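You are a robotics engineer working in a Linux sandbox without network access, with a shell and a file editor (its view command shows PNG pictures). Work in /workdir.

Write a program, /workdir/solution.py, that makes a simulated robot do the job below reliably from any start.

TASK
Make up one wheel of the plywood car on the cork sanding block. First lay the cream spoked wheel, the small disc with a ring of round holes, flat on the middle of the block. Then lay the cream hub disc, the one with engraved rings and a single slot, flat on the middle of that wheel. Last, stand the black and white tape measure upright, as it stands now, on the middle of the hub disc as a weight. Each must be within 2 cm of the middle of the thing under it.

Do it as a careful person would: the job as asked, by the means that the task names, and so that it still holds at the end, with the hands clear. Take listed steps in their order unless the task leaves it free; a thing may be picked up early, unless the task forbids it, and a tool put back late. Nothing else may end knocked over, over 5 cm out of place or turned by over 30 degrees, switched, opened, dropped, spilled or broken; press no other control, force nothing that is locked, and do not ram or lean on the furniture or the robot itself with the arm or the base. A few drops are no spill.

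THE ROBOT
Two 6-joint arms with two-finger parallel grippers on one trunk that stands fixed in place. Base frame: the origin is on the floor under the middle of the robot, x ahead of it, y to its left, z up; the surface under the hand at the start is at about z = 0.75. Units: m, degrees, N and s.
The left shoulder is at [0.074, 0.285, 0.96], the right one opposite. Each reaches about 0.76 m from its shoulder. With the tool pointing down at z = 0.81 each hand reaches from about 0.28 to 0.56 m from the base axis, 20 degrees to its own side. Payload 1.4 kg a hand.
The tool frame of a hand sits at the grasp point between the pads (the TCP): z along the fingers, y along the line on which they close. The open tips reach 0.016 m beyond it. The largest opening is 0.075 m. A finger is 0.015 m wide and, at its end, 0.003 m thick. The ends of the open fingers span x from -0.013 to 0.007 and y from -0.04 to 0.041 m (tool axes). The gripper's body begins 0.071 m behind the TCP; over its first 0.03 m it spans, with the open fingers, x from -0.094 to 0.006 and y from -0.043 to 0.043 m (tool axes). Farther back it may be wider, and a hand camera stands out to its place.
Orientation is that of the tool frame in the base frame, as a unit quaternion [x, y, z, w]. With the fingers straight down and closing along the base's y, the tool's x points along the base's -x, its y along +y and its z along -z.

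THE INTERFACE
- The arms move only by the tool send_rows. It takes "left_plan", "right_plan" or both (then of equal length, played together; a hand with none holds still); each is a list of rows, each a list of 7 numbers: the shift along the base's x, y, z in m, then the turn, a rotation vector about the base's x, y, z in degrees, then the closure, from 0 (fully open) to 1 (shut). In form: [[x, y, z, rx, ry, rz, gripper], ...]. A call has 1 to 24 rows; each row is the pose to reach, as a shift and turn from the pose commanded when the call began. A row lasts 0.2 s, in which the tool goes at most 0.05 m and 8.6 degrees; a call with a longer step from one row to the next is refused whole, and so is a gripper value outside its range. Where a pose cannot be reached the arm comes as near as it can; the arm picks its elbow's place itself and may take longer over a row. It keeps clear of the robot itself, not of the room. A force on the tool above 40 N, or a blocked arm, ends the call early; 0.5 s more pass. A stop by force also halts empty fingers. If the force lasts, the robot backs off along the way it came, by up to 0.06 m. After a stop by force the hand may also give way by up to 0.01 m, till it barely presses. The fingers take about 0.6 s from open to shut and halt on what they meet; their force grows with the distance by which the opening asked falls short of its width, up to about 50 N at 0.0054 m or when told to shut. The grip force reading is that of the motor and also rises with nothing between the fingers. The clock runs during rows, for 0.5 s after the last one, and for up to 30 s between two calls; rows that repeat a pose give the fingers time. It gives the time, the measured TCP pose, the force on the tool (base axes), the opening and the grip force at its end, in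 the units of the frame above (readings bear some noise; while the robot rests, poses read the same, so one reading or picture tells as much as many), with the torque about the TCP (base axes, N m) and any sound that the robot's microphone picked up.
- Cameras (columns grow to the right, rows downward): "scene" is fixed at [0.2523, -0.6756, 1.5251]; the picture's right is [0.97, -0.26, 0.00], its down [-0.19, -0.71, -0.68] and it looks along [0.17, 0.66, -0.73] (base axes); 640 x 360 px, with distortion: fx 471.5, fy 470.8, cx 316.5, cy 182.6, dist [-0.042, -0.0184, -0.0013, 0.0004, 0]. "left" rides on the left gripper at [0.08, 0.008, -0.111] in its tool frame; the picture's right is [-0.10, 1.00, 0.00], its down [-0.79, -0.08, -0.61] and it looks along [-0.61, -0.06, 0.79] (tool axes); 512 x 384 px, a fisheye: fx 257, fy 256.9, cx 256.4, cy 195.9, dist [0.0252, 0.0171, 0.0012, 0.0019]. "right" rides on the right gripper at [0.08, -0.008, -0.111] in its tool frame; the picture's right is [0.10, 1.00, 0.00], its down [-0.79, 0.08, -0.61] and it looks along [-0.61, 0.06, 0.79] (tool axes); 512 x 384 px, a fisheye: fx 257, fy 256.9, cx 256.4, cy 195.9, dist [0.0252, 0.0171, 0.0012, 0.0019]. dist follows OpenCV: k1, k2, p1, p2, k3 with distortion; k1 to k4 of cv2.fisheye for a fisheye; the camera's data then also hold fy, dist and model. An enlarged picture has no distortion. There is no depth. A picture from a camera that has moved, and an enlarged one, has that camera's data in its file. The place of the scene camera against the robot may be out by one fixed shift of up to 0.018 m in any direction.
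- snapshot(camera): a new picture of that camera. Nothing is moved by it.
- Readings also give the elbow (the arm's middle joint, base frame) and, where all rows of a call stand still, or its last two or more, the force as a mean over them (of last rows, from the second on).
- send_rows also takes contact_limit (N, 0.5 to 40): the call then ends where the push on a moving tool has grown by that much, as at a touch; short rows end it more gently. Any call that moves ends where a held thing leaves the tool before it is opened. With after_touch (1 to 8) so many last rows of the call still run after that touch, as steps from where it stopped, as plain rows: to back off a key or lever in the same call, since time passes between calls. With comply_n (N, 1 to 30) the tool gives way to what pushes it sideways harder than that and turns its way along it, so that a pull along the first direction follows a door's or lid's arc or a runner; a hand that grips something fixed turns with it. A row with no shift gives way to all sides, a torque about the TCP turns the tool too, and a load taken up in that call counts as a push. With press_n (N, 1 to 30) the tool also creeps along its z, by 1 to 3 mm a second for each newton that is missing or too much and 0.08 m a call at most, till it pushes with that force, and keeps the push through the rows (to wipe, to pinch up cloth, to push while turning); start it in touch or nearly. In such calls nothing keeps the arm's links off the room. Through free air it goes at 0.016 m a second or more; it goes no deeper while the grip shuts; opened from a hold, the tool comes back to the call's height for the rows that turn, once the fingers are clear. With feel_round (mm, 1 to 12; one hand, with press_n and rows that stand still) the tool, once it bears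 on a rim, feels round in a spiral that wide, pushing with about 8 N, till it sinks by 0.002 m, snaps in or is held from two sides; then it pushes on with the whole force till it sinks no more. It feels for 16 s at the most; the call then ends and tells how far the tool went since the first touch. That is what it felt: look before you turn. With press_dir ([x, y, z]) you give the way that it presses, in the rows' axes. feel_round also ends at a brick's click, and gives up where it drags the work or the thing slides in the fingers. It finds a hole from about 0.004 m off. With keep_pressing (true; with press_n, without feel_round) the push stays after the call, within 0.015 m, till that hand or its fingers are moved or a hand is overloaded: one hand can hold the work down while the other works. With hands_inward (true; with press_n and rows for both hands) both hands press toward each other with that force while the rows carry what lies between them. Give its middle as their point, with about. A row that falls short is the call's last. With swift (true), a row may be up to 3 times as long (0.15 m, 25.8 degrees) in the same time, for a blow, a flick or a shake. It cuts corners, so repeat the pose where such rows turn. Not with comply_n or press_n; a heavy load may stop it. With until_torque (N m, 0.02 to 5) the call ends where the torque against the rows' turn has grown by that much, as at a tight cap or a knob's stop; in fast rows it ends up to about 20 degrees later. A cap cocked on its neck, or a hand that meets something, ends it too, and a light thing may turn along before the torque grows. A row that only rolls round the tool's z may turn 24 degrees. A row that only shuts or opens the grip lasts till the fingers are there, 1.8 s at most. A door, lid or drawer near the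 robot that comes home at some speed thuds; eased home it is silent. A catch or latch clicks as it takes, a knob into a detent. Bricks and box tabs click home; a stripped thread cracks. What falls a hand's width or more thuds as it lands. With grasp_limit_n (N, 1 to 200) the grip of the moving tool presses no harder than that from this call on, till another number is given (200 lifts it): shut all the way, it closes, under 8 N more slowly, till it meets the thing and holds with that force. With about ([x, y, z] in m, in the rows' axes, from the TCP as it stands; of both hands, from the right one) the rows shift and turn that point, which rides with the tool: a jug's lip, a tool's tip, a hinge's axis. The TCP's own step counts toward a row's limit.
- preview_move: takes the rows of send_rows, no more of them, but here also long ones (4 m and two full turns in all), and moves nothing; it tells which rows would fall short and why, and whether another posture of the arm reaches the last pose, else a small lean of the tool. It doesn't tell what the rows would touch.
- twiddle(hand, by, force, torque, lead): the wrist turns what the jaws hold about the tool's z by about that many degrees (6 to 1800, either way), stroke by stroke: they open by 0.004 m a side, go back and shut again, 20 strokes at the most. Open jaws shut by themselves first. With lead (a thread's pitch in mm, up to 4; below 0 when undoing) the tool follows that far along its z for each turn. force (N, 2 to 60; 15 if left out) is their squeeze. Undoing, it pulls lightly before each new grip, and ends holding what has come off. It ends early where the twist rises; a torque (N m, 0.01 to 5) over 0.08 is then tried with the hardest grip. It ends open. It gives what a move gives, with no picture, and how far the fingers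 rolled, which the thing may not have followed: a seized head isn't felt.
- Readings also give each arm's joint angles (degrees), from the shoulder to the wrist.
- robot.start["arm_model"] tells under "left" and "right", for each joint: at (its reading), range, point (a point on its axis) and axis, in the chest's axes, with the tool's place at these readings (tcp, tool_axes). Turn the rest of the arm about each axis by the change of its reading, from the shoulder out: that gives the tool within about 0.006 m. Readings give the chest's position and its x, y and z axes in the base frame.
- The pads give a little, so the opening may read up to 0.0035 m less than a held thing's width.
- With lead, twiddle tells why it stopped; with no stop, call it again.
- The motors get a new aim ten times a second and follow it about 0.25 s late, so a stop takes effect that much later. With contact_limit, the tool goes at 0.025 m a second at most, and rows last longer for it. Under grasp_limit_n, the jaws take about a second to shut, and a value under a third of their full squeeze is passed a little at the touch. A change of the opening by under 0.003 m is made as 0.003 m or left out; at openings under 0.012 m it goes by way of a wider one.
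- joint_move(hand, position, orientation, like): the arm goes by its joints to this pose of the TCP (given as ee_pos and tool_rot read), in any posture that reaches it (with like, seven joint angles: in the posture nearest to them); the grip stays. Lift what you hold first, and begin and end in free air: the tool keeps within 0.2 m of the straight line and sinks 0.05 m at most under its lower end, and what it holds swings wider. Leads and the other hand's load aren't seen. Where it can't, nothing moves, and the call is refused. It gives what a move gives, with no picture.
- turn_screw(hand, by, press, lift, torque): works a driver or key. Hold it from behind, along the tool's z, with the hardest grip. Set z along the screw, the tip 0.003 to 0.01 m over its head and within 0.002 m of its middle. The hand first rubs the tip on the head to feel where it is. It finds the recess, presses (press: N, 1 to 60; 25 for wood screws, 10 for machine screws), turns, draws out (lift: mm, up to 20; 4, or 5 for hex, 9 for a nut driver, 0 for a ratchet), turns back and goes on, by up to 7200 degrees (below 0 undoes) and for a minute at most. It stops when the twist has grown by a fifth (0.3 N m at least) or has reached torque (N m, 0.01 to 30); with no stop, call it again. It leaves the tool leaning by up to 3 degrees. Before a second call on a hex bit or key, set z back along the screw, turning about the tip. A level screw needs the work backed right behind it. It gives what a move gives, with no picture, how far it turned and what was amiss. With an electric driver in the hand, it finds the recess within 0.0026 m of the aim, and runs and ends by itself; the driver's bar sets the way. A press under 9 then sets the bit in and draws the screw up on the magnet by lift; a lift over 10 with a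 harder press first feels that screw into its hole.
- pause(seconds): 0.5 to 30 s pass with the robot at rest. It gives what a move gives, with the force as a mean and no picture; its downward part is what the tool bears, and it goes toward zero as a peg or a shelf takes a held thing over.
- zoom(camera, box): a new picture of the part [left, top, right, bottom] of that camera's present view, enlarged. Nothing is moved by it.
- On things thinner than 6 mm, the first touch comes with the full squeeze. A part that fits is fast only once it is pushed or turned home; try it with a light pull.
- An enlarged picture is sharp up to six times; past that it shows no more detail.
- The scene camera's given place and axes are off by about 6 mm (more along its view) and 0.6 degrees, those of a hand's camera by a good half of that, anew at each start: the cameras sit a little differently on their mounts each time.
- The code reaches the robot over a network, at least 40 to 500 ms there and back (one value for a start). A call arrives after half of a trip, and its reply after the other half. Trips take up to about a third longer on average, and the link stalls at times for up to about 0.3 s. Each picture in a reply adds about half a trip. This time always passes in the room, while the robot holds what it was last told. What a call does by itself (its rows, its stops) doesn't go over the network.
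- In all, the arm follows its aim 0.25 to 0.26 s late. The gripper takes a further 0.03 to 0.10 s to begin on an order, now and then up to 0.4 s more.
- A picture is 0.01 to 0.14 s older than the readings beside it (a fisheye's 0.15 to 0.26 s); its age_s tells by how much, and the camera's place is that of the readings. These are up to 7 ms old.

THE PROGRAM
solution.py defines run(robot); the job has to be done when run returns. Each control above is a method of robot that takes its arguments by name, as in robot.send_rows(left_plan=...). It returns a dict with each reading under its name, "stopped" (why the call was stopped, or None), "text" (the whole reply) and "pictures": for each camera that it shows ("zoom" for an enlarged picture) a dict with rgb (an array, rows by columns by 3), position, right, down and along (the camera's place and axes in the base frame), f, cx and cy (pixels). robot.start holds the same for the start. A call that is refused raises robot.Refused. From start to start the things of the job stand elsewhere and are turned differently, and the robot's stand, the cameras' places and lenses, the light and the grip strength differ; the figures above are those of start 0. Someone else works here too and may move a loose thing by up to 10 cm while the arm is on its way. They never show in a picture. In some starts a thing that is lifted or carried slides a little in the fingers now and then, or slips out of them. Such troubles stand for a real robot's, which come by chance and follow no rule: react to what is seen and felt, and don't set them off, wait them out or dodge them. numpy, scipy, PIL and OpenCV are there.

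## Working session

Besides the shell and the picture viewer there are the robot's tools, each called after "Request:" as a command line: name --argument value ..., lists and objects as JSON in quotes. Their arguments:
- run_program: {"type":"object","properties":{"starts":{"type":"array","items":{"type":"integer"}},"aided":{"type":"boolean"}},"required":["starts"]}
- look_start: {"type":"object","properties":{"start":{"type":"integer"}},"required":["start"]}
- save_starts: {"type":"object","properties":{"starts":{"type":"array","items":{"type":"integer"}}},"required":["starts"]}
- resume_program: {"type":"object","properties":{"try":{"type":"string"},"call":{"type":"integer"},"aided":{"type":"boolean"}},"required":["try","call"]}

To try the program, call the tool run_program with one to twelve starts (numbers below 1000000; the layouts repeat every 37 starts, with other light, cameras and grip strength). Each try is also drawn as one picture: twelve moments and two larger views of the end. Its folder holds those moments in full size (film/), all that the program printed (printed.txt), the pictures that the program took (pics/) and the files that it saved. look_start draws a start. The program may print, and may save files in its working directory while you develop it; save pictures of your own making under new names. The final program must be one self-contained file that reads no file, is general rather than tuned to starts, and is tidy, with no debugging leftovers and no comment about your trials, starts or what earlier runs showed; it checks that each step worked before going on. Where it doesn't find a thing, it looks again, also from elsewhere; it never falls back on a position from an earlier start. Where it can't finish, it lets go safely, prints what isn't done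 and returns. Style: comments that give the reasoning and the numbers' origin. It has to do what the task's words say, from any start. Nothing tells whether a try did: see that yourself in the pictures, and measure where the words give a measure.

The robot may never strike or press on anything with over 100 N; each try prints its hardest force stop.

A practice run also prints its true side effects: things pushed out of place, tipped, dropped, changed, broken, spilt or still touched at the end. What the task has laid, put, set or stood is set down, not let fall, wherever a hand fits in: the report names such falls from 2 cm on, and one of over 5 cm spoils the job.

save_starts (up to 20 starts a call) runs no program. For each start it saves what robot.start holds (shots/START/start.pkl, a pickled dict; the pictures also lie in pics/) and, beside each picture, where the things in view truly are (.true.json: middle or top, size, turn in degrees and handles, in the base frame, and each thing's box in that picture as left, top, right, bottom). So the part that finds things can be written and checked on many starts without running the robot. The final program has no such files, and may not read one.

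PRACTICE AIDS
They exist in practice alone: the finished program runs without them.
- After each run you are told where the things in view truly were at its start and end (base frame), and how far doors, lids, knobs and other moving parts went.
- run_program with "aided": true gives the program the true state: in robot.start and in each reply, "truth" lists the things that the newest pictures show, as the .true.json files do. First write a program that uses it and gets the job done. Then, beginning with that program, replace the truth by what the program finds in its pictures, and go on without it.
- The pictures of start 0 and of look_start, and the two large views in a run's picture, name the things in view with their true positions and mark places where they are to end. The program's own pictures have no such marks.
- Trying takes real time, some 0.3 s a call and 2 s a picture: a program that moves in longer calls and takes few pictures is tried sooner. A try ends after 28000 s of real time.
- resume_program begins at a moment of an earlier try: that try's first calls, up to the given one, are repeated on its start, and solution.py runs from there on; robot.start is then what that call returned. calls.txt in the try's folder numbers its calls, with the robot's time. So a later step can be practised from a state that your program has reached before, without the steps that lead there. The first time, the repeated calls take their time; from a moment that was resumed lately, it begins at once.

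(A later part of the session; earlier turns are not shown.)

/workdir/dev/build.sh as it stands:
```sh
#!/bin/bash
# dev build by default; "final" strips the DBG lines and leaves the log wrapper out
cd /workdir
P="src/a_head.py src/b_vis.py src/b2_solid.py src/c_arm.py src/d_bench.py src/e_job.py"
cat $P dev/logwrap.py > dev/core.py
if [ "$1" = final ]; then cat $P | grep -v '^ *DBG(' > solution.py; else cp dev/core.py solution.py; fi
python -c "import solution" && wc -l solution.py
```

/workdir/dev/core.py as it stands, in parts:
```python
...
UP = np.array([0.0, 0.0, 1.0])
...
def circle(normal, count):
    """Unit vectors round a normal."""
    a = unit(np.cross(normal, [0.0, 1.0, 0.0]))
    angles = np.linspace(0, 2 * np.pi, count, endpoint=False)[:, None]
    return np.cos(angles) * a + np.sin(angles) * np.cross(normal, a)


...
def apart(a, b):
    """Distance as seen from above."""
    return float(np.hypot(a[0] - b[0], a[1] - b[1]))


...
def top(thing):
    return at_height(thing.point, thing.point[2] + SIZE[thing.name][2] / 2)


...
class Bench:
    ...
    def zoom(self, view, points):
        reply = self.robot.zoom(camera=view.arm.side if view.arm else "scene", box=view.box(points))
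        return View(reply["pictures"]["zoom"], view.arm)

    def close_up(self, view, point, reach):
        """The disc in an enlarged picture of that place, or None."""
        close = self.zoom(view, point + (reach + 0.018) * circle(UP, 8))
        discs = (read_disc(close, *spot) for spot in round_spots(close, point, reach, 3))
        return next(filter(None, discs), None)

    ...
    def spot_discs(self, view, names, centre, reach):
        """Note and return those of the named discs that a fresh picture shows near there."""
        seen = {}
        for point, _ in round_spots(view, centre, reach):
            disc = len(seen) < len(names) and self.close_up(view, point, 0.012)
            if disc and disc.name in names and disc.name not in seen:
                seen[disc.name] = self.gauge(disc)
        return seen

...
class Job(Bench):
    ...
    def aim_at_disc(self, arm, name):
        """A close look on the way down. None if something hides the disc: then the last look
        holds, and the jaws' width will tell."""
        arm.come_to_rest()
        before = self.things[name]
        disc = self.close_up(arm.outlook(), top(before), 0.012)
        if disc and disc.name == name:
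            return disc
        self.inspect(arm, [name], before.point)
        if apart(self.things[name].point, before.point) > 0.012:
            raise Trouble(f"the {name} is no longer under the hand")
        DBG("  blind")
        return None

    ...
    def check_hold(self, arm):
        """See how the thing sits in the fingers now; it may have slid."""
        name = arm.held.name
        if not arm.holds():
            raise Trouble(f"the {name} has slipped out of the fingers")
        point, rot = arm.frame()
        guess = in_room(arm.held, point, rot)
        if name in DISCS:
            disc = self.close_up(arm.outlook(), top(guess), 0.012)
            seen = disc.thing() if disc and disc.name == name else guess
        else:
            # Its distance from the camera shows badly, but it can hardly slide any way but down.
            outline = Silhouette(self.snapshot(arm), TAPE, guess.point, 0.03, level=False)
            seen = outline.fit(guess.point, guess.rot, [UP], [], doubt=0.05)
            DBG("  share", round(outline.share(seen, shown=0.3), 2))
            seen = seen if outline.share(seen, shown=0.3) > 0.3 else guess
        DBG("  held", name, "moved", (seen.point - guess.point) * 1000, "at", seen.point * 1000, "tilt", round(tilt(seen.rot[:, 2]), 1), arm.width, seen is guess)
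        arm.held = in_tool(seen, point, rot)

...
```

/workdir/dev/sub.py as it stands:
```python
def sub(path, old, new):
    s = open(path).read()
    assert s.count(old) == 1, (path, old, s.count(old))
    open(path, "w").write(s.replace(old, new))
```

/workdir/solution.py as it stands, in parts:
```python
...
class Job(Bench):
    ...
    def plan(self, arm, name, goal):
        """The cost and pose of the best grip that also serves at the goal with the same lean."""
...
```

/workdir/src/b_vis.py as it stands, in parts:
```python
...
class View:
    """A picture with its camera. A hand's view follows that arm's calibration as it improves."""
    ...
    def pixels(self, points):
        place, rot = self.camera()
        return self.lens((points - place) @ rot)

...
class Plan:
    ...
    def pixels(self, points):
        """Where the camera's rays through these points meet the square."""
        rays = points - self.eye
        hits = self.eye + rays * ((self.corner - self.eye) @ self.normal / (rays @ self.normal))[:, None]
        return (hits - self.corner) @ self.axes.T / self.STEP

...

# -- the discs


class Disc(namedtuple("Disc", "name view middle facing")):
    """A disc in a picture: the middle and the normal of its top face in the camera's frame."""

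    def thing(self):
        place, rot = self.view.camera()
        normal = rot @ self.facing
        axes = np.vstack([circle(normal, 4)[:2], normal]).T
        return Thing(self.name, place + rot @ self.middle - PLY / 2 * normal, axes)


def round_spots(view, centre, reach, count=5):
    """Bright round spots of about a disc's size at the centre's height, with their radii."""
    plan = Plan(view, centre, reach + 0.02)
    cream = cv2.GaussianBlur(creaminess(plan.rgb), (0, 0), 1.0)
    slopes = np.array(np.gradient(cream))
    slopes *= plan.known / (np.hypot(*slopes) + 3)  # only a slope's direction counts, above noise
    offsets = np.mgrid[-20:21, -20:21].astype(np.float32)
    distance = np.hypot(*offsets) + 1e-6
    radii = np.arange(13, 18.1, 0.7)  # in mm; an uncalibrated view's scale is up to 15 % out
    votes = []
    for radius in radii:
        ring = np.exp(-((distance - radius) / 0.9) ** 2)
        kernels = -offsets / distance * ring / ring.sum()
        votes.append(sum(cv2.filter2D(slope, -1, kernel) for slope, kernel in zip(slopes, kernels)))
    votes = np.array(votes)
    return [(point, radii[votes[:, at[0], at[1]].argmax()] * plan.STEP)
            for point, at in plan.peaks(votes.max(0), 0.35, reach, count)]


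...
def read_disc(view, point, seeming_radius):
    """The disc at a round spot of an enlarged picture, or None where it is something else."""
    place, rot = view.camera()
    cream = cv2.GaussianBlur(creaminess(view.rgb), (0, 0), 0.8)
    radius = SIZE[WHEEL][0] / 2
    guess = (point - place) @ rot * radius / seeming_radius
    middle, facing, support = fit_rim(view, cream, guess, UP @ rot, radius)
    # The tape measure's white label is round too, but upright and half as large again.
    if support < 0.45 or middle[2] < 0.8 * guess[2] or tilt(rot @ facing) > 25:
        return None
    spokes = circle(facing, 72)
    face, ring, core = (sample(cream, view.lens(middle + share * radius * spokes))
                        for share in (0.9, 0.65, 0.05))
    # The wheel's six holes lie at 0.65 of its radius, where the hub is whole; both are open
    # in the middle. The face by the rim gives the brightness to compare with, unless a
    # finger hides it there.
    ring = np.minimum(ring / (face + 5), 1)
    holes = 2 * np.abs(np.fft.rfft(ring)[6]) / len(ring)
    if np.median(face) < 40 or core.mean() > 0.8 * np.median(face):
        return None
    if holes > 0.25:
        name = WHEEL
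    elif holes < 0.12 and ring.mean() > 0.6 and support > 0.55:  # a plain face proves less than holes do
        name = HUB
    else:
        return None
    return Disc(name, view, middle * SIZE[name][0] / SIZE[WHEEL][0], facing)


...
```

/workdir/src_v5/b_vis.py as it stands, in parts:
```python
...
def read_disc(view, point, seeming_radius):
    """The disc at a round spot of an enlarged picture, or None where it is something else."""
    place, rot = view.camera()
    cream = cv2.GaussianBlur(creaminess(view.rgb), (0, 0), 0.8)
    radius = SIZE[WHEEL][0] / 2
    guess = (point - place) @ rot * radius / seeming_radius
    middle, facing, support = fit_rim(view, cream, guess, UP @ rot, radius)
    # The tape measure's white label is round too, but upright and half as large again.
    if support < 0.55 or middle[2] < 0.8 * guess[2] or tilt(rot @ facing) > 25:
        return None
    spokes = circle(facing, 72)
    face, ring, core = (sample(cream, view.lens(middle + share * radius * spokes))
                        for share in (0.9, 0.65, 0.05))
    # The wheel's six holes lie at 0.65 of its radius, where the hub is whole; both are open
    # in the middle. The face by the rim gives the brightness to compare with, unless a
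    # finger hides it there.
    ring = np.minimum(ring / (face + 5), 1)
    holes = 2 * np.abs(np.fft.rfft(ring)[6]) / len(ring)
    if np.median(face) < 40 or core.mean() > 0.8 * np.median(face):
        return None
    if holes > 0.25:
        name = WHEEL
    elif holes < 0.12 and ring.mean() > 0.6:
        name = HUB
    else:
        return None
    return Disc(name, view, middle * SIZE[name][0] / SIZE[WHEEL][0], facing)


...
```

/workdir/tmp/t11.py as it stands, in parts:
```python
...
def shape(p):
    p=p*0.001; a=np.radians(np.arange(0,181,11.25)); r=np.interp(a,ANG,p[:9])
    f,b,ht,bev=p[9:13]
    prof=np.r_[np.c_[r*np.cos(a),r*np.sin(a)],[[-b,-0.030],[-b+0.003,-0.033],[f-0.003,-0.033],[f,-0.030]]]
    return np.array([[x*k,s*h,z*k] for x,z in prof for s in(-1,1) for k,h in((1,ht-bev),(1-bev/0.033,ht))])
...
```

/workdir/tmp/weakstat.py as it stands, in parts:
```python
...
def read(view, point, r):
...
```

View /workdir/tmp/m.png

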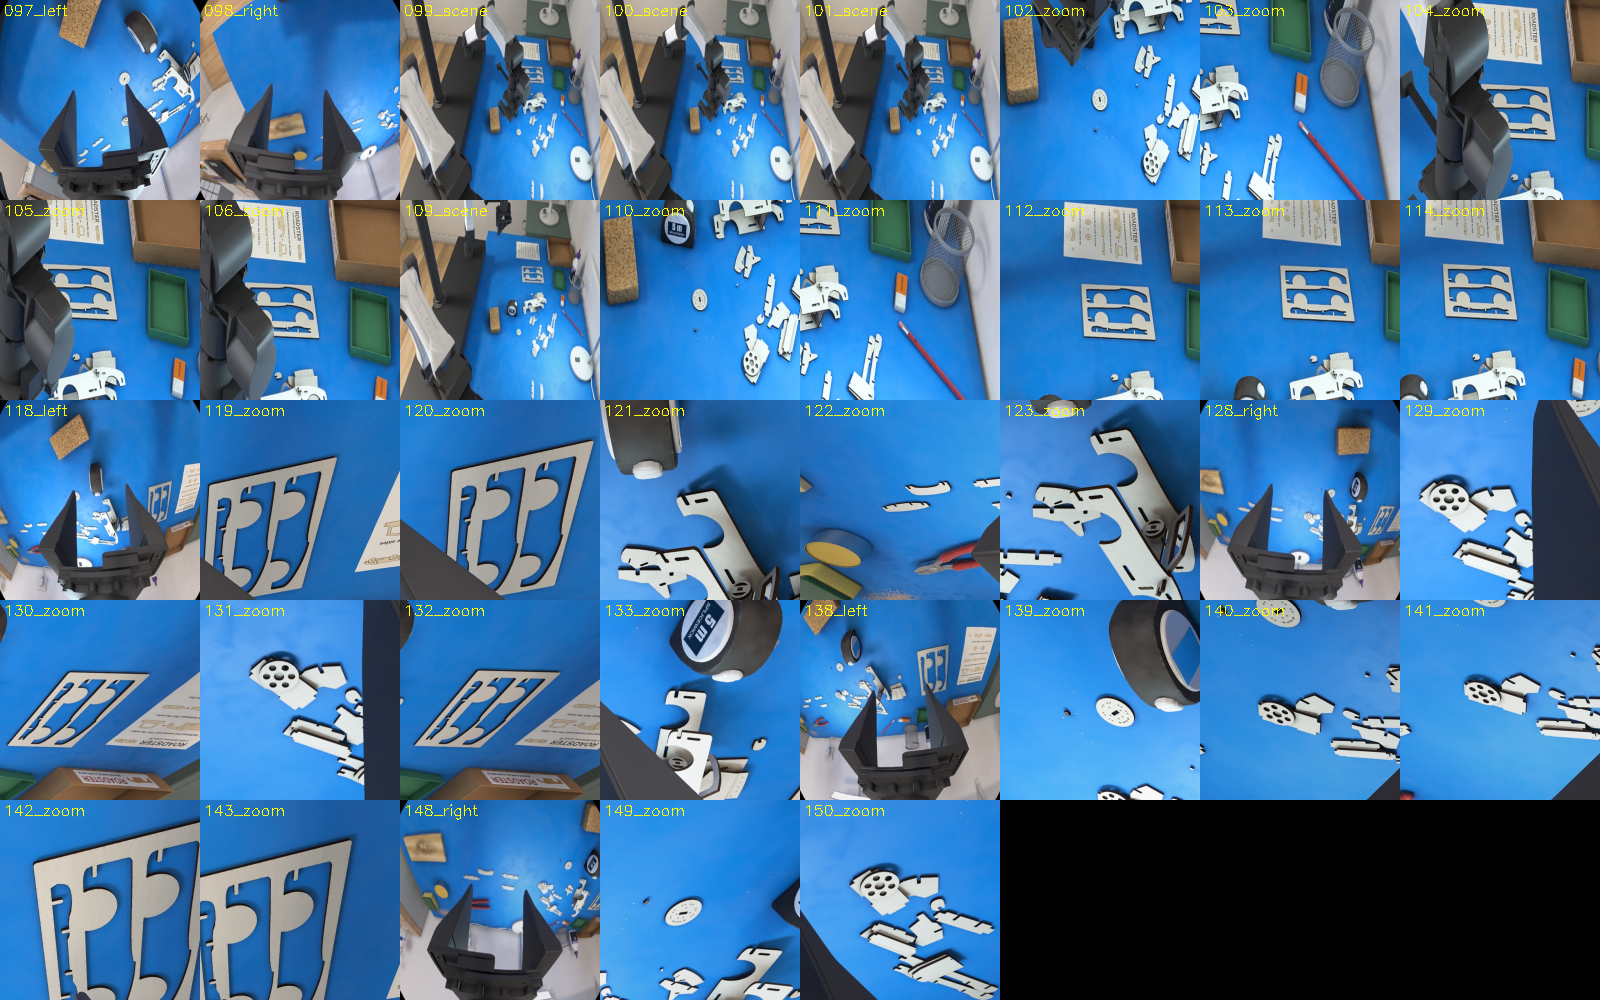

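```bash
cd /workdir && PYTHONPATH=dev python - <<'EOF'
from sub import sub
sub('src/b_vis.py','''    votes = []
    for radius in radii:
        ring = np.exp(-((distance - radius) / 0.9) ** 2)
        kernels = -offsets / distance * ring / ring.sum()
        votes.append(sum(cv2.filter2D(slope, -1, kernel) for slope, kernel in zip(slopes, kernels)))
    votes = np.array(votes)
''','''    sixfold = 6 * np.arctan2(*offsets)
    votes = []
    for radius in radii:
        ring = np.exp(-((distance - radius) / 0.9) ** 2)
        kernels = -offsets / distance * ring / ring.sum()
        rim = sum(cv2.filter2D(slope, -1, kernel) for slope, kernel in zip(slopes, kernels))
        # Fallen on a cream part, the wheel shows hardly any rim, but still its six holes.
        ring = np.exp(-((distance - HOLES * radius) / 0.9) ** 2)
        mean, *waves = (cv2.filter2D(cream, -1, ring * wave / ring.sum())
                        for wave in (1, np.cos(sixfold), np.sin(sixfold)))
        votes.append(np.maximum(rim, KK * plan.known * np.hypot(*waves) / (mean + 40)))
    votes = np.array(votes)
''')
sub('src/b_vis.py','''# -- the discs

''','''# -- the discs

HOLES = 0.65  # the wheel's six holes lie at this share of its radius, where the hub is whole
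KK = 2.0

''')
EOF
bash dev/build.sh; cp final_v1.py solution.py
cat > tmp/creamtest3.py <<'EOF'
import pickle, sys, cv2, numpy as np
sys.path.insert(0,'dev'); import core as s
np.set_printoptions(precision=0, suppress=True, linewidth=200)
K=[k for k in pickle.load(open('tmp/cream.pkl','rb')) if k[3]==s.WHEEL]
L=pickle.load(open('runs/032_start409/log.pkl','rb'))
W=np.array([0.587,-0.055,0.7575])
for i,(n,k,r) in enumerate(L[:90]):
    if n=='zoom':
        p=r['pictures']['zoom']; v=s.View(p); px=v.pixels(W[None])[0]; h,w=p['rgb'].shape[:2]
        if 0.15*w<px[0]<0.85*w and 0.15*h<px[1]<0.85*h: K.append(('032:%d'%i,k['camera'],p,s.WHEEL,W))
f=s.fit_rim; rec=[]
def fr(*a):
    r=f(*a); rec.append(r); return r
s.fit_rim=fr
seen=set(); tot={}
for tag,cam,p,name,c in K:
    key=(tag.split(':')[0],)+tuple(np.round(p['position'],2))+(round(p['f'],-2),)
    if key in seen: continue
    seen.add(key)
    v=s.View(p); out=[]
    for kk in (0,2.0,2.5,3.0):
        s.KK=kk; rec.clear()
        ds=[s.read_disc(v,*sp) for sp in s.round_spots(v,c,0.035,3)]
        j=next((j for j,d in enumerate(ds) if d),None)
        ok=j is not None and ds[j].name==name; tot[kk]=tot.get(kk,0)+ok
        out.append('%.2f %-16s'%(rec[j][2],(ds[j].thing().point-c)*1000) if ok else '--- %-17s'%' '.join('%.2f'%r[2] for r in rec))
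    print(tag[-12:].ljust(12),cam.ljust(5),'|'.join(out))
print(tot,len(seen))
EOF
python tmp/creamtest3.py
```

```text
1441 solution.py
_start250:96 right 0.72 [-1. -5. -1.]   |0.72 [-1. -5. -1.]   |0.72 [-1. -5. -1.]   |0.72 [-1. -5. -1.]   
start250:102 right 0.78 [ 1.  1. -2.]   |0.78 [ 1.  1. -2.]   |0.78 [ 1.  1. -2.]   |0.78 [ 1.  1. -2.]   
start250:107 right 0.86 [ 2.  2. -3.]   |0.86 [ 2.  2. -3.]   |0.86 [ 2.  2. -3.]   |0.86 [ 2.  2. -3.]   
_start253:91 right 0.74 [ 6. -1.  1.]   |0.74 [ 6. -1.  1.]   |0.74 [ 6. -1.  1.]   |0.74 [ 6. -1.  1.]   
_start253:97 right 0.99 [1. 4. 1.]      |0.99 [1. 4. 1.]      |0.99 [1. 4. 1.]      |0.99 [1. 4. 1.]      
start253:107 right 0.99 [-0.  5.  1.]   |0.99 [-0.  5.  1.]   |0.99 [-0.  5.  1.]   |0.99 [-0.  5.  1.]   
_start250:97 right 0.88 [-1. -9. -6.]   |0.88 [-1. -9. -6.]   |0.88 [-1. -9. -6.]   |0.88 [-1. -9. -6.]   
start250:173 right 0.89 [ -1. -10.  -7.]|0.89 [ -1. -10.  -7.]|0.89 [ -1. -10.  -7.]|0.89 [ -1. -10.  -7.]
start251:101 right 0.75 [-1. -6. -2.]   |0.75 [-1. -6. -2.]   |0.75 [-1. -6. -2.]   |0.75 [-1. -6. -2.]   
start251:106 right 0.51 [-3. -2. -0.]   |0.51 [-3. -2. -0.]   |0.51 [-3. -2. -0.]   |0.52 [-2. -3. -0.]   
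start251:111 right 0.49 [-4. -2.  1.]   |0.49 [-4. -2.  1.]   |0.50 [-4. -2.  1.]   |0.50 [-4. -2.  1.]   
start251:119 right --- 0.37             |--- 0.37             |--- 0.37             |--- 0.37 0.17        
start251:122 right 0.68 [ 1. -3. -3.]   |0.68 [ 1. -3. -3.]   |0.68 [ 1. -3. -3.]   |--- 0.19 0.00 0.00   
_start253:89 right 0.82 [6. 2. 2.]      |0.82 [6. 2. 2.]      |0.82 [6. 2. 2.]      |0.82 [6. 2. 2.]      
_start253:94 right 0.86 [3. 5. 1.]      |0.86 [3. 5. 1.]      |0.86 [3. 5. 1.]      |0.86 [3. 5. 1.]      
start253:100 right 0.82 [1. 6. 1.]      |0.82 [1. 6. 1.]      |0.82 [1. 6. 1.]      |0.82 [1. 6. 1.]      
start256:115 left  0.98 [ 7. -2. 11.]   |0.98 [ 7. -2. 11.]   |0.98 [ 7. -2. 11.]   |0.98 [ 7. -2. 11.]   
start256:131 left  --- 0.34             |--- 0.34             |--- 0.34 0.00        |--- 0.34 0.00        
start256:136 left  --- 0.98             |--- 0.98             |--- 0.98 0.00 0.00   |--- 0.98 0.00 0.00   
start256:154 left  ---                  |---                  |---                  |---                  
409:113      hand  --- 0.21 0.21 0.00   |--- 0.21 0.21 0.00   |--- 0.21 0.21 0.12   |--- 0.21 0.12 0.00   
409:114      hand  --- 0.24 0.17 0.19   |--- 0.24 0.17 0.19   |--- 0.24 0.17 0.18   |--- 0.24 0.18 0.34   
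409:121      hand  --- 0.31 0.32 0.17   |--- 0.31 0.32 0.17   |--- 0.31 0.32 0.17   |0.56 [ 2. -8.  8.]   
409:129      hand  0.51 [-1.  0. 14.]   |0.51 [-1.  0. 14.]   |0.51 [-1.  0. 14.]   |0.51 [-1.  0. 14.]   
409:130      hand  0.52 [-0. -0. 14.]   |0.52 [-0. -0. 14.]   |0.52 [-0. -0. 14.]   |0.52 [-0. -0. 14.]   
409:134      scene 0.72 [ 11.  -0. -22.]|0.72 [ 11.  -0. -22.]|0.72 [ 11.  -0. -22.]|0.72 [ 11.  -0. -22.]
409:137      scene 0.71 [ 11.  -1. -21.]|0.71 [ 11.  -1. -21.]|0.71 [ 11.  -1. -21.]|0.71 [ 11.  -1. -21.]
409:163      hand  0.46 [-8. -9.  7.]   |0.46 [-8. -9.  7.]   |0.46 [-8. -9.  7.]   |0.46 [-8. -9.  7.]   
409:174      hand  0.54 [ 6.  3. 17.]   |0.54 [ 6.  3. 17.]   |0.54 [ 6.  3. 17.]   |0.54 [ 6.  3. 17.]   
409:184      hand  0.63 [ 3. -1.  4.]   |0.63 [ 3. -1.  4.]   |0.63 [ 3. -1.  4.]   |0.64 [ 3. -1.  4.]   
409:185      hand  0.62 [ 3. -1.  4.]   |0.62 [ 3. -1.  4.]   |0.62 [ 3. -1.  4.]   |0.62 [ 3. -1.  4.]   
409:195      hand  --- 0.37 0.27 0.12   |--- 0.37 0.27 0.12   |--- 0.37 0.27 0.12   |--- 0.37 0.27 0.12   
409:205      hand  --- 0.34 0.18        |--- 0.34 0.18        |--- 0.34 0.18 0.00   |--- 0.34 0.18 0.00   
409:267      hand  0.54 [ 5.  3. 17.]   |0.54 [ 5.  3. 17.]   |0.54 [ 5.  3. 17.]   |0.54 [ 5.  3. 17.]   
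409:282      hand  0.48 [-4. -5.  5.]   |0.48 [-4. -5.  5.]   |0.48 [-4. -5.  5.]   |0.48 [-4. -5.  5.]   
409:290      hand  0.71 [-2. -4.  3.]   |0.71 [-2. -4.  3.]   |0.71 [-2. -4.  3.]   |0.71 [-2. -4.  3.]   
409:300      hand  0.50 [-7. -0.  5.]   |0.50 [-7. -0.  5.]   |0.50 [-7. -0.  5.]   |0.50 [-7. -0.  5.]   
409:301      hand  --- 0.35 0.17        |--- 0.35 0.17 0.00   |--- 0.35 0.17 0.00   |--- 0.35 0.17 0.00   
409:330      hand  0.47 [-7. -9.  7.]   |0.47 [-7. -9.  7.]   |0.47 [-7. -9.  7.]   |0.47 [-7. -9.  7.]   
409:340      hand  0.54 [ 6.  3. 17.]   |0.54 [ 6.  3. 17.]   |0.54 [ 6.  3. 17.]   |0.54 [ 6.  3. 17.]   
409:360      hand  --- 0.36 0.30 0.13   |--- 0.36 0.30 0.13   |--- 0.36 0.30 0.13   |--- 0.36 0.30 0.13   
409:442      hand  0.59 [ 3. -0.  4.]   |0.59 [ 3. -0.  4.]   |0.59 [ 3. -0.  4.]   |0.59 [ 3. -0.  4.]   
409:608      hand  0.56 [ 5.  3. 18.]   |0.56 [ 5.  3. 18.]   |0.56 [ 5.  3. 18.]   |0.56 [ 5.  3. 18.]   
032:3        scene 0.71 [ 11.   0. -24.]|0.71 [ 11.   0. -24.]|0.71 [ 11.   0. -24.]|0.71 [ 11.   0. -24.]
032:27       right 0.55 [-2. -7. -1.]   |0.55 [-2. -7. -1.]   |0.55 [-2. -7. -1.]   |0.55 [-2. -7. -1.]   
032:37       left  0.53 [ 5.  4. 16.]   |0.53 [ 5.  4. 16.]   |0.53 [ 5.  4. 16.]   |0.53 [ 5.  4. 16.]   
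032:46       right 0.61 [ 4. -1.  2.]   |0.61 [ 4. -1.  2.]   |0.61 [ 4. -1.  2.]   |0.61 [ 4. -1.  2.]   
032:47       right 0.63 [ 3. -1.  3.]   |0.63 [ 3. -1.  3.]   |0.63 [ 3. -1.  3.]   |0.63 [ 3. -1.  3.]   
032:57       left  --- 0.38 0.31 0.20   |--- 0.38 0.31 0.20   |--- 0.38 0.31 0.20   |--- 0.38 0.31 0.20   
032:64       right --- 0.32 0.14        |--- 0.32 0.14        |--- 0.32 0.14 0.00   |--- 0.32 0.14 0.00   
{0: 37, 2.0: 37, 2.5: 37, 3.0: 37} 50
```

```bash
cd /workdir && cat > tmp/creamtest4.py <<'EOF'
import pickle, sys, cv2, numpy as np
sys.path.insert(0,'dev'); import core as s
np.set_printoptions(precision=0, suppress=True, linewidth=200)
L=pickle.load(open('runs/032_start409/log.pkl','rb'))
W=np.array([0.587,-0.055,0.7575])
for i,(n,k,r) in enumerate(L[:100]):
    if n=='snapshot':
        p=r['pictures'][k['camera']]; v=s.View(p); out=[]
        for kk in (0,2.0,3.0,4.0):
            s.KK=kk
            sp=s.round_spots(v,s.MIDDLE,s.EVERYWHERE,count=12)
            d=[s.apart(x[0],W)*1000 for x in sp]; j=int(np.argmin(d))
            out.append('#%d %s r%.0f'%(j,(sp[j][0]-W)[:2]*1000,sp[j][1]*1000))
        print(i,k['camera'],' | '.join(o.ljust(24) for o in out))
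EOF
python tmp/creamtest4.py
```

```text
1 scene #8 [  7. -24.] r13       | #8 [  7. -24.] r13       | #8 [  7. -24.] r13       | #8 [  7. -24.] r13      
2 scene #8 [  7. -24.] r13       | #8 [  7. -24.] r13       | #8 [  7. -24.] r13       | #8 [  7. -24.] r13      
9 scene #6 [  7. -24.] r13       | #6 [  7. -24.] r13       | #6 [  7. -24.] r13       | #6 [  7. -24.] r13      
17 left #5 [71. 76.] r14         | #5 [71. 76.] r14         | #5 [71. 76.] r14         | #5 [71. 76.] r14        
26 right #9 [ -3. -13.] r16       | #9 [ -3. -13.] r16       | #9 [ -3. -13.] r16       | #9 [ -3. -13.] r16      
35 left #1 [19. 24.] r15         | #1 [19. 24.] r15         | #1 [19. 24.] r15         | #1 [19. 24.] r15        
44 right #3 [ 7. -9.] r14         | #3 [ 7. -9.] r14         | #3 [ 7. -9.] r14         | #3 [ 7. -9.] r14        
53 left #11 [ 16. -15.] r18      | #11 [ 16. -15.] r18      | #11 [ 16. -15.] r18      | #4 [ 9. 28.] r14        
62 right #8 [-3. -7.] r18         | #8 [-3. -7.] r18         | #8 [-3. -7.] r18         | #8 [-3. -7.] r18        
71 left #3 [82. 81.] r13         | #3 [82. 81.] r13         | #3 [82. 81.] r13         | #3 [82. 81.] r13        
80 right #9 [ 7. -9.] r18         | #9 [ 7. -9.] r18         | #9 [ 7. -9.] r18         | #9 [ 7. -9.] r18        
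87 scene #6 [  7. -24.] r13       | #6 [  7. -24.] r13       | #6 [  7. -24.] r13       | #6 [  7. -24.] r13      
93 scene #11 [ 4. 24.] r13        | #11 [ 4. 24.] r13        | #11 [ 4. 24.] r13        | #11 [ 4. 24.] r13       
```

```bash
cd /workdir && cp src_v5/b_vis.py src/b_vis.py && PYTHONPATH=dev python - <<'EOF'
from sub import sub
sub('src/b_vis.py','if support < 0.55 or middle','if support < 0.45 or middle')
sub('src/b_vis.py','''    elif holes < 0.12 and ring.mean() > 0.6:
''','''    elif holes < 0.12 and ring.mean() > 0.6 and support > 0.55:  # a plain face proves less than holes do
''')
sub('src/b_vis.py','def round_spots(view, centre, reach, count=5):','def round_spots(view, centre, reach):')
sub('src/b_vis.py','''    votes = np.array(votes)
''','''    votes = np.array(votes)
    count = int(3 + 20 * reach)  # the wider the search, the more rounded car parts compete
''')
sub('src/d_bench.py','''    def close_up(self, view, point, reach):
        """The disc in an enlarged picture of that place, or None."""
        close = self.zoom(view, point + (reach + 0.018) * circle(UP, 8))
        discs = (read_disc(close, *spot) for spot in round_spots(close, point, reach, 3))
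''','''    def close_up(self, view, point, reach=0.012):
        """The disc in an enlarged picture of that place, or None."""
        close = self.zoom(view, point + 0.03 * circle(UP, 8))
        discs = (read_disc(close, *spot) for spot in round_spots(close, point, reach))
''')
sub('src/d_bench.py','''            disc = len(seen) < len(names) and self.close_up(view, point, 0.012)
''','''            # Where a disc has fallen on a cream part, the spot may be a corner of that part.
            disc = len(seen) < len(names) and self.close_up(view, point, reach=0.03)
''')
sub('src/e_job.py','top(before), 0.012)','top(before))')
sub('src/e_job.py','top(guess), 0.012)','top(guess))')
EOF
grep -n "close_up\|round_spots" src/*.py; bash dev/build.sh; cat dev/core.py dev/resume409.py > solution.py; python -c "import solution"
```

```text
src/b_vis.py:133:def round_spots(view, centre, reach):
src/d_bench.py:52:    def close_up(self, view, point, reach=0.012):
src/d_bench.py:55:        discs = (read_disc(close, *spot) for spot in round_spots(close, point, reach))
src/d_bench.py:83:        for point, _ in round_spots(view, centre, reach):
src/d_bench.py:85:            disc = len(seen) < len(names) and self.close_up(view, point, reach=0.03)
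src/e_job.py:121:        disc = self.close_up(arm.outlook(), top(before))
src/e_job.py:195:            disc = self.close_up(arm.outlook(), top(guess))
1434 solution.py
```

Request:
resume_program --try "028_start409" --call 78 --aided true

```text
start 409: the program ran to its end; ended at 425 s after 255 calls; force stops 0; side effects: none; picture: runs/033_start409/film.png
truly, at the start (base frame, m): spoked wheel middle [0.554, -0.076, 0.751], turned -92.0 degrees; sanding block middle [0.403, -0.003, 0.765], turned 106.0 degrees; hub disc middle [0.483, 0.017, 0.751], turned 109.0 degrees; tape measure middle [0.428, 0.107, 0.783], turned 0.0 degrees; display base middle [0.505, -0.555, 0.756], turned -90.0 degrees; side panel middle [0.585, 0.14, 0.807], turned 18.0 degrees; dashboard middle [0.566, 0.091, 0.751], turned -109.0 degrees; windscreen frame middle [0.585, 0.169, 0.789], turned 108.0 degrees; side panel middle [0.58, 0.156, 0.757], turned 18.0 degrees; steering wheel middle [0.588, 0.155, 0.771], turned 108.0 degrees; console rib middle [0.59, 0.09, 0.751], turned -99.0 degrees; bulkhead middle [0.608, 0.148, 0.78], turned 108.0 degrees; wing mirror middle [0.566, 0.239, 0.751], turned 40.0 degrees; rear bumper middle [0.579, -0.3, 0.751], turned -90.0 degrees; seat side middle [0.592, -0.026, 0.751], turned -68.0 degrees; front bumper middle [0.61, -0.36, 0.751], turned -90.0 degrees
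truly, at the end (base frame, m): spoked wheel middle [0.31, 0.034, 0.781], turned -79.0 degrees; sanding block middle [0.313, 0.039, 0.765], turned 107.0 degrees; hub disc middle [0.309, 0.034, 0.784], turned 125.0 degrees; tape measure middle [0.31, 0.033, 0.819], turned -4.0 degrees; display base middle [0.505, -0.555, 0.756], turned -90.0 degrees; instruction sheet middle [0.525, 0.565, 0.75], its own corners [[0.415, 0.631, 0.75], [0.425, 0.484, 0.751], [0.635, 0.499, 0.75], [0.625, 0.646, 0.75]], 100% lying open; spent plywood sheet middle [0.57, 0.375, 0.751], turned 7.0 degrees; wing mirror middle [0.566, 0.239, 0.751], turned 40.0 degrees; axle bar middle [0.58, -0.2, 0.751], turned -90.0 degrees; windscreen frame middle [0.585, 0.169, 0.789], turned 108.0 degrees; side panel middle [0.585, 0.14, 0.807], turned 18.0 degrees; side panel middle [0.58, 0.156, 0.757], turned 18.0 degrees; belly plate middle [0.622, 0.223, 0.751], turned -78.0 degrees; boot lid middle [0.629, 0.229, 0.757], turned -74.0 degrees; steering wheel middle [0.588, 0.155, 0.771], turned 108.0 degrees
Trouble: the left arm stopped in row 8 (left hand): the held thing left the tool; the commanded pose is now the measured one
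Trouble: the right arm stopped in row 8 (right hand): the held thing left the tool; the commanded pose is now the measured one
```

```bash
cd /workdir && bash dev/build.sh final && python - <<'EOF'
import re
t=open('solution.py').read()
for m in re.finditer(r'\n{4,}',t): print('blank run at line',t[:m.start()].count('\n')+1, repr(t[m.start()-40:m.end()+40]))
print(max(len(l) for l in t.splitlines()))
EOF
grep -n -i "dbg\|debug\|truth\|open(\|pickle\|start [0-9]\|trial" solution.py; python -m pyflakes solution.py 2>&1 | head; diff final_v1.py solution.py
```

```text
1390 solution.py
blank run at line 745 'lf.play([self.q_aim], rest=2, **options)\n\n\n\n\n# --------------------------------------'
110
python3.13: No module named pyflakes
291c291
< def round_spots(view, centre, reach, count=5):
---
> def round_spots(view, centre, reach):
305a306
>     count = int(3 + 20 * reach)  # the wider the search, the more rounded car parts compete
349c350
<     if support < 0.55 or middle[2] < 0.8 * guess[2] or tilt(rot @ facing) > 25:
---
>     if support < 0.45 or middle[2] < 0.8 * guess[2] or tilt(rot @ facing) > 25:
363c364
<     elif holes < 0.12 and ring.mean() > 0.6:
---
>     elif holes < 0.12 and ring.mean() > 0.6 and support > 0.55:  # a plain face proves less than holes do
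798c799
<     def close_up(self, view, point, reach):
---
>     def close_up(self, view, point, reach=0.012):
800,801c801,802
<         close = self.zoom(view, point + (reach + 0.018) * circle(UP, 8))
<         discs = (read_disc(close, *spot) for spot in round_spots(close, point, reach, 3))
---
>         close = self.zoom(view, point + 0.03 * circle(UP, 8))
>         discs = (read_disc(close, *spot) for spot in round_spots(close, point, reach))
828c829,830
<             disc = len(seen) < len(names) and self.close_up(view, point, 0.012)
---
>             # Where a disc has fallen on a cream part, the spot may be a corner of that part.
>             disc = len(seen) < len(names) and self.close_up(view, point, reach=0.03)
1127c1129
<         disc = self.close_up(arm.outlook(), top(before), 0.012)
---
>         disc = self.close_up(arm.outlook(), top(before))
1197c1199
<             disc = self.close_up(arm.outlook(), top(guess), 0.012)
---
>             disc = self.close_up(arm.outlook(), top(guess))
```

```bash
cd /workdir && python - <<'EOF'
p='src/c_arm.py'; t=open(p).read().rstrip('\n')+'\n'; open(p,'w').write(t)
EOF
bash dev/build.sh final && cp solution.py final_v2.py && sed -n 742,750p solution.py
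```

```text
1388 solution.py

    def jaws(self, gap, **options):
        self.gap, self.last_disc = gap, None
        self.play([self.q_aim], rest=2, **options)


# ---------------------------------------------------------------------------- the bench

MIDDLE, EVERYWHERE = np.array([0.42, 0.0, TABLE + PLY]), 0.46  # all that the two arms can reach
```

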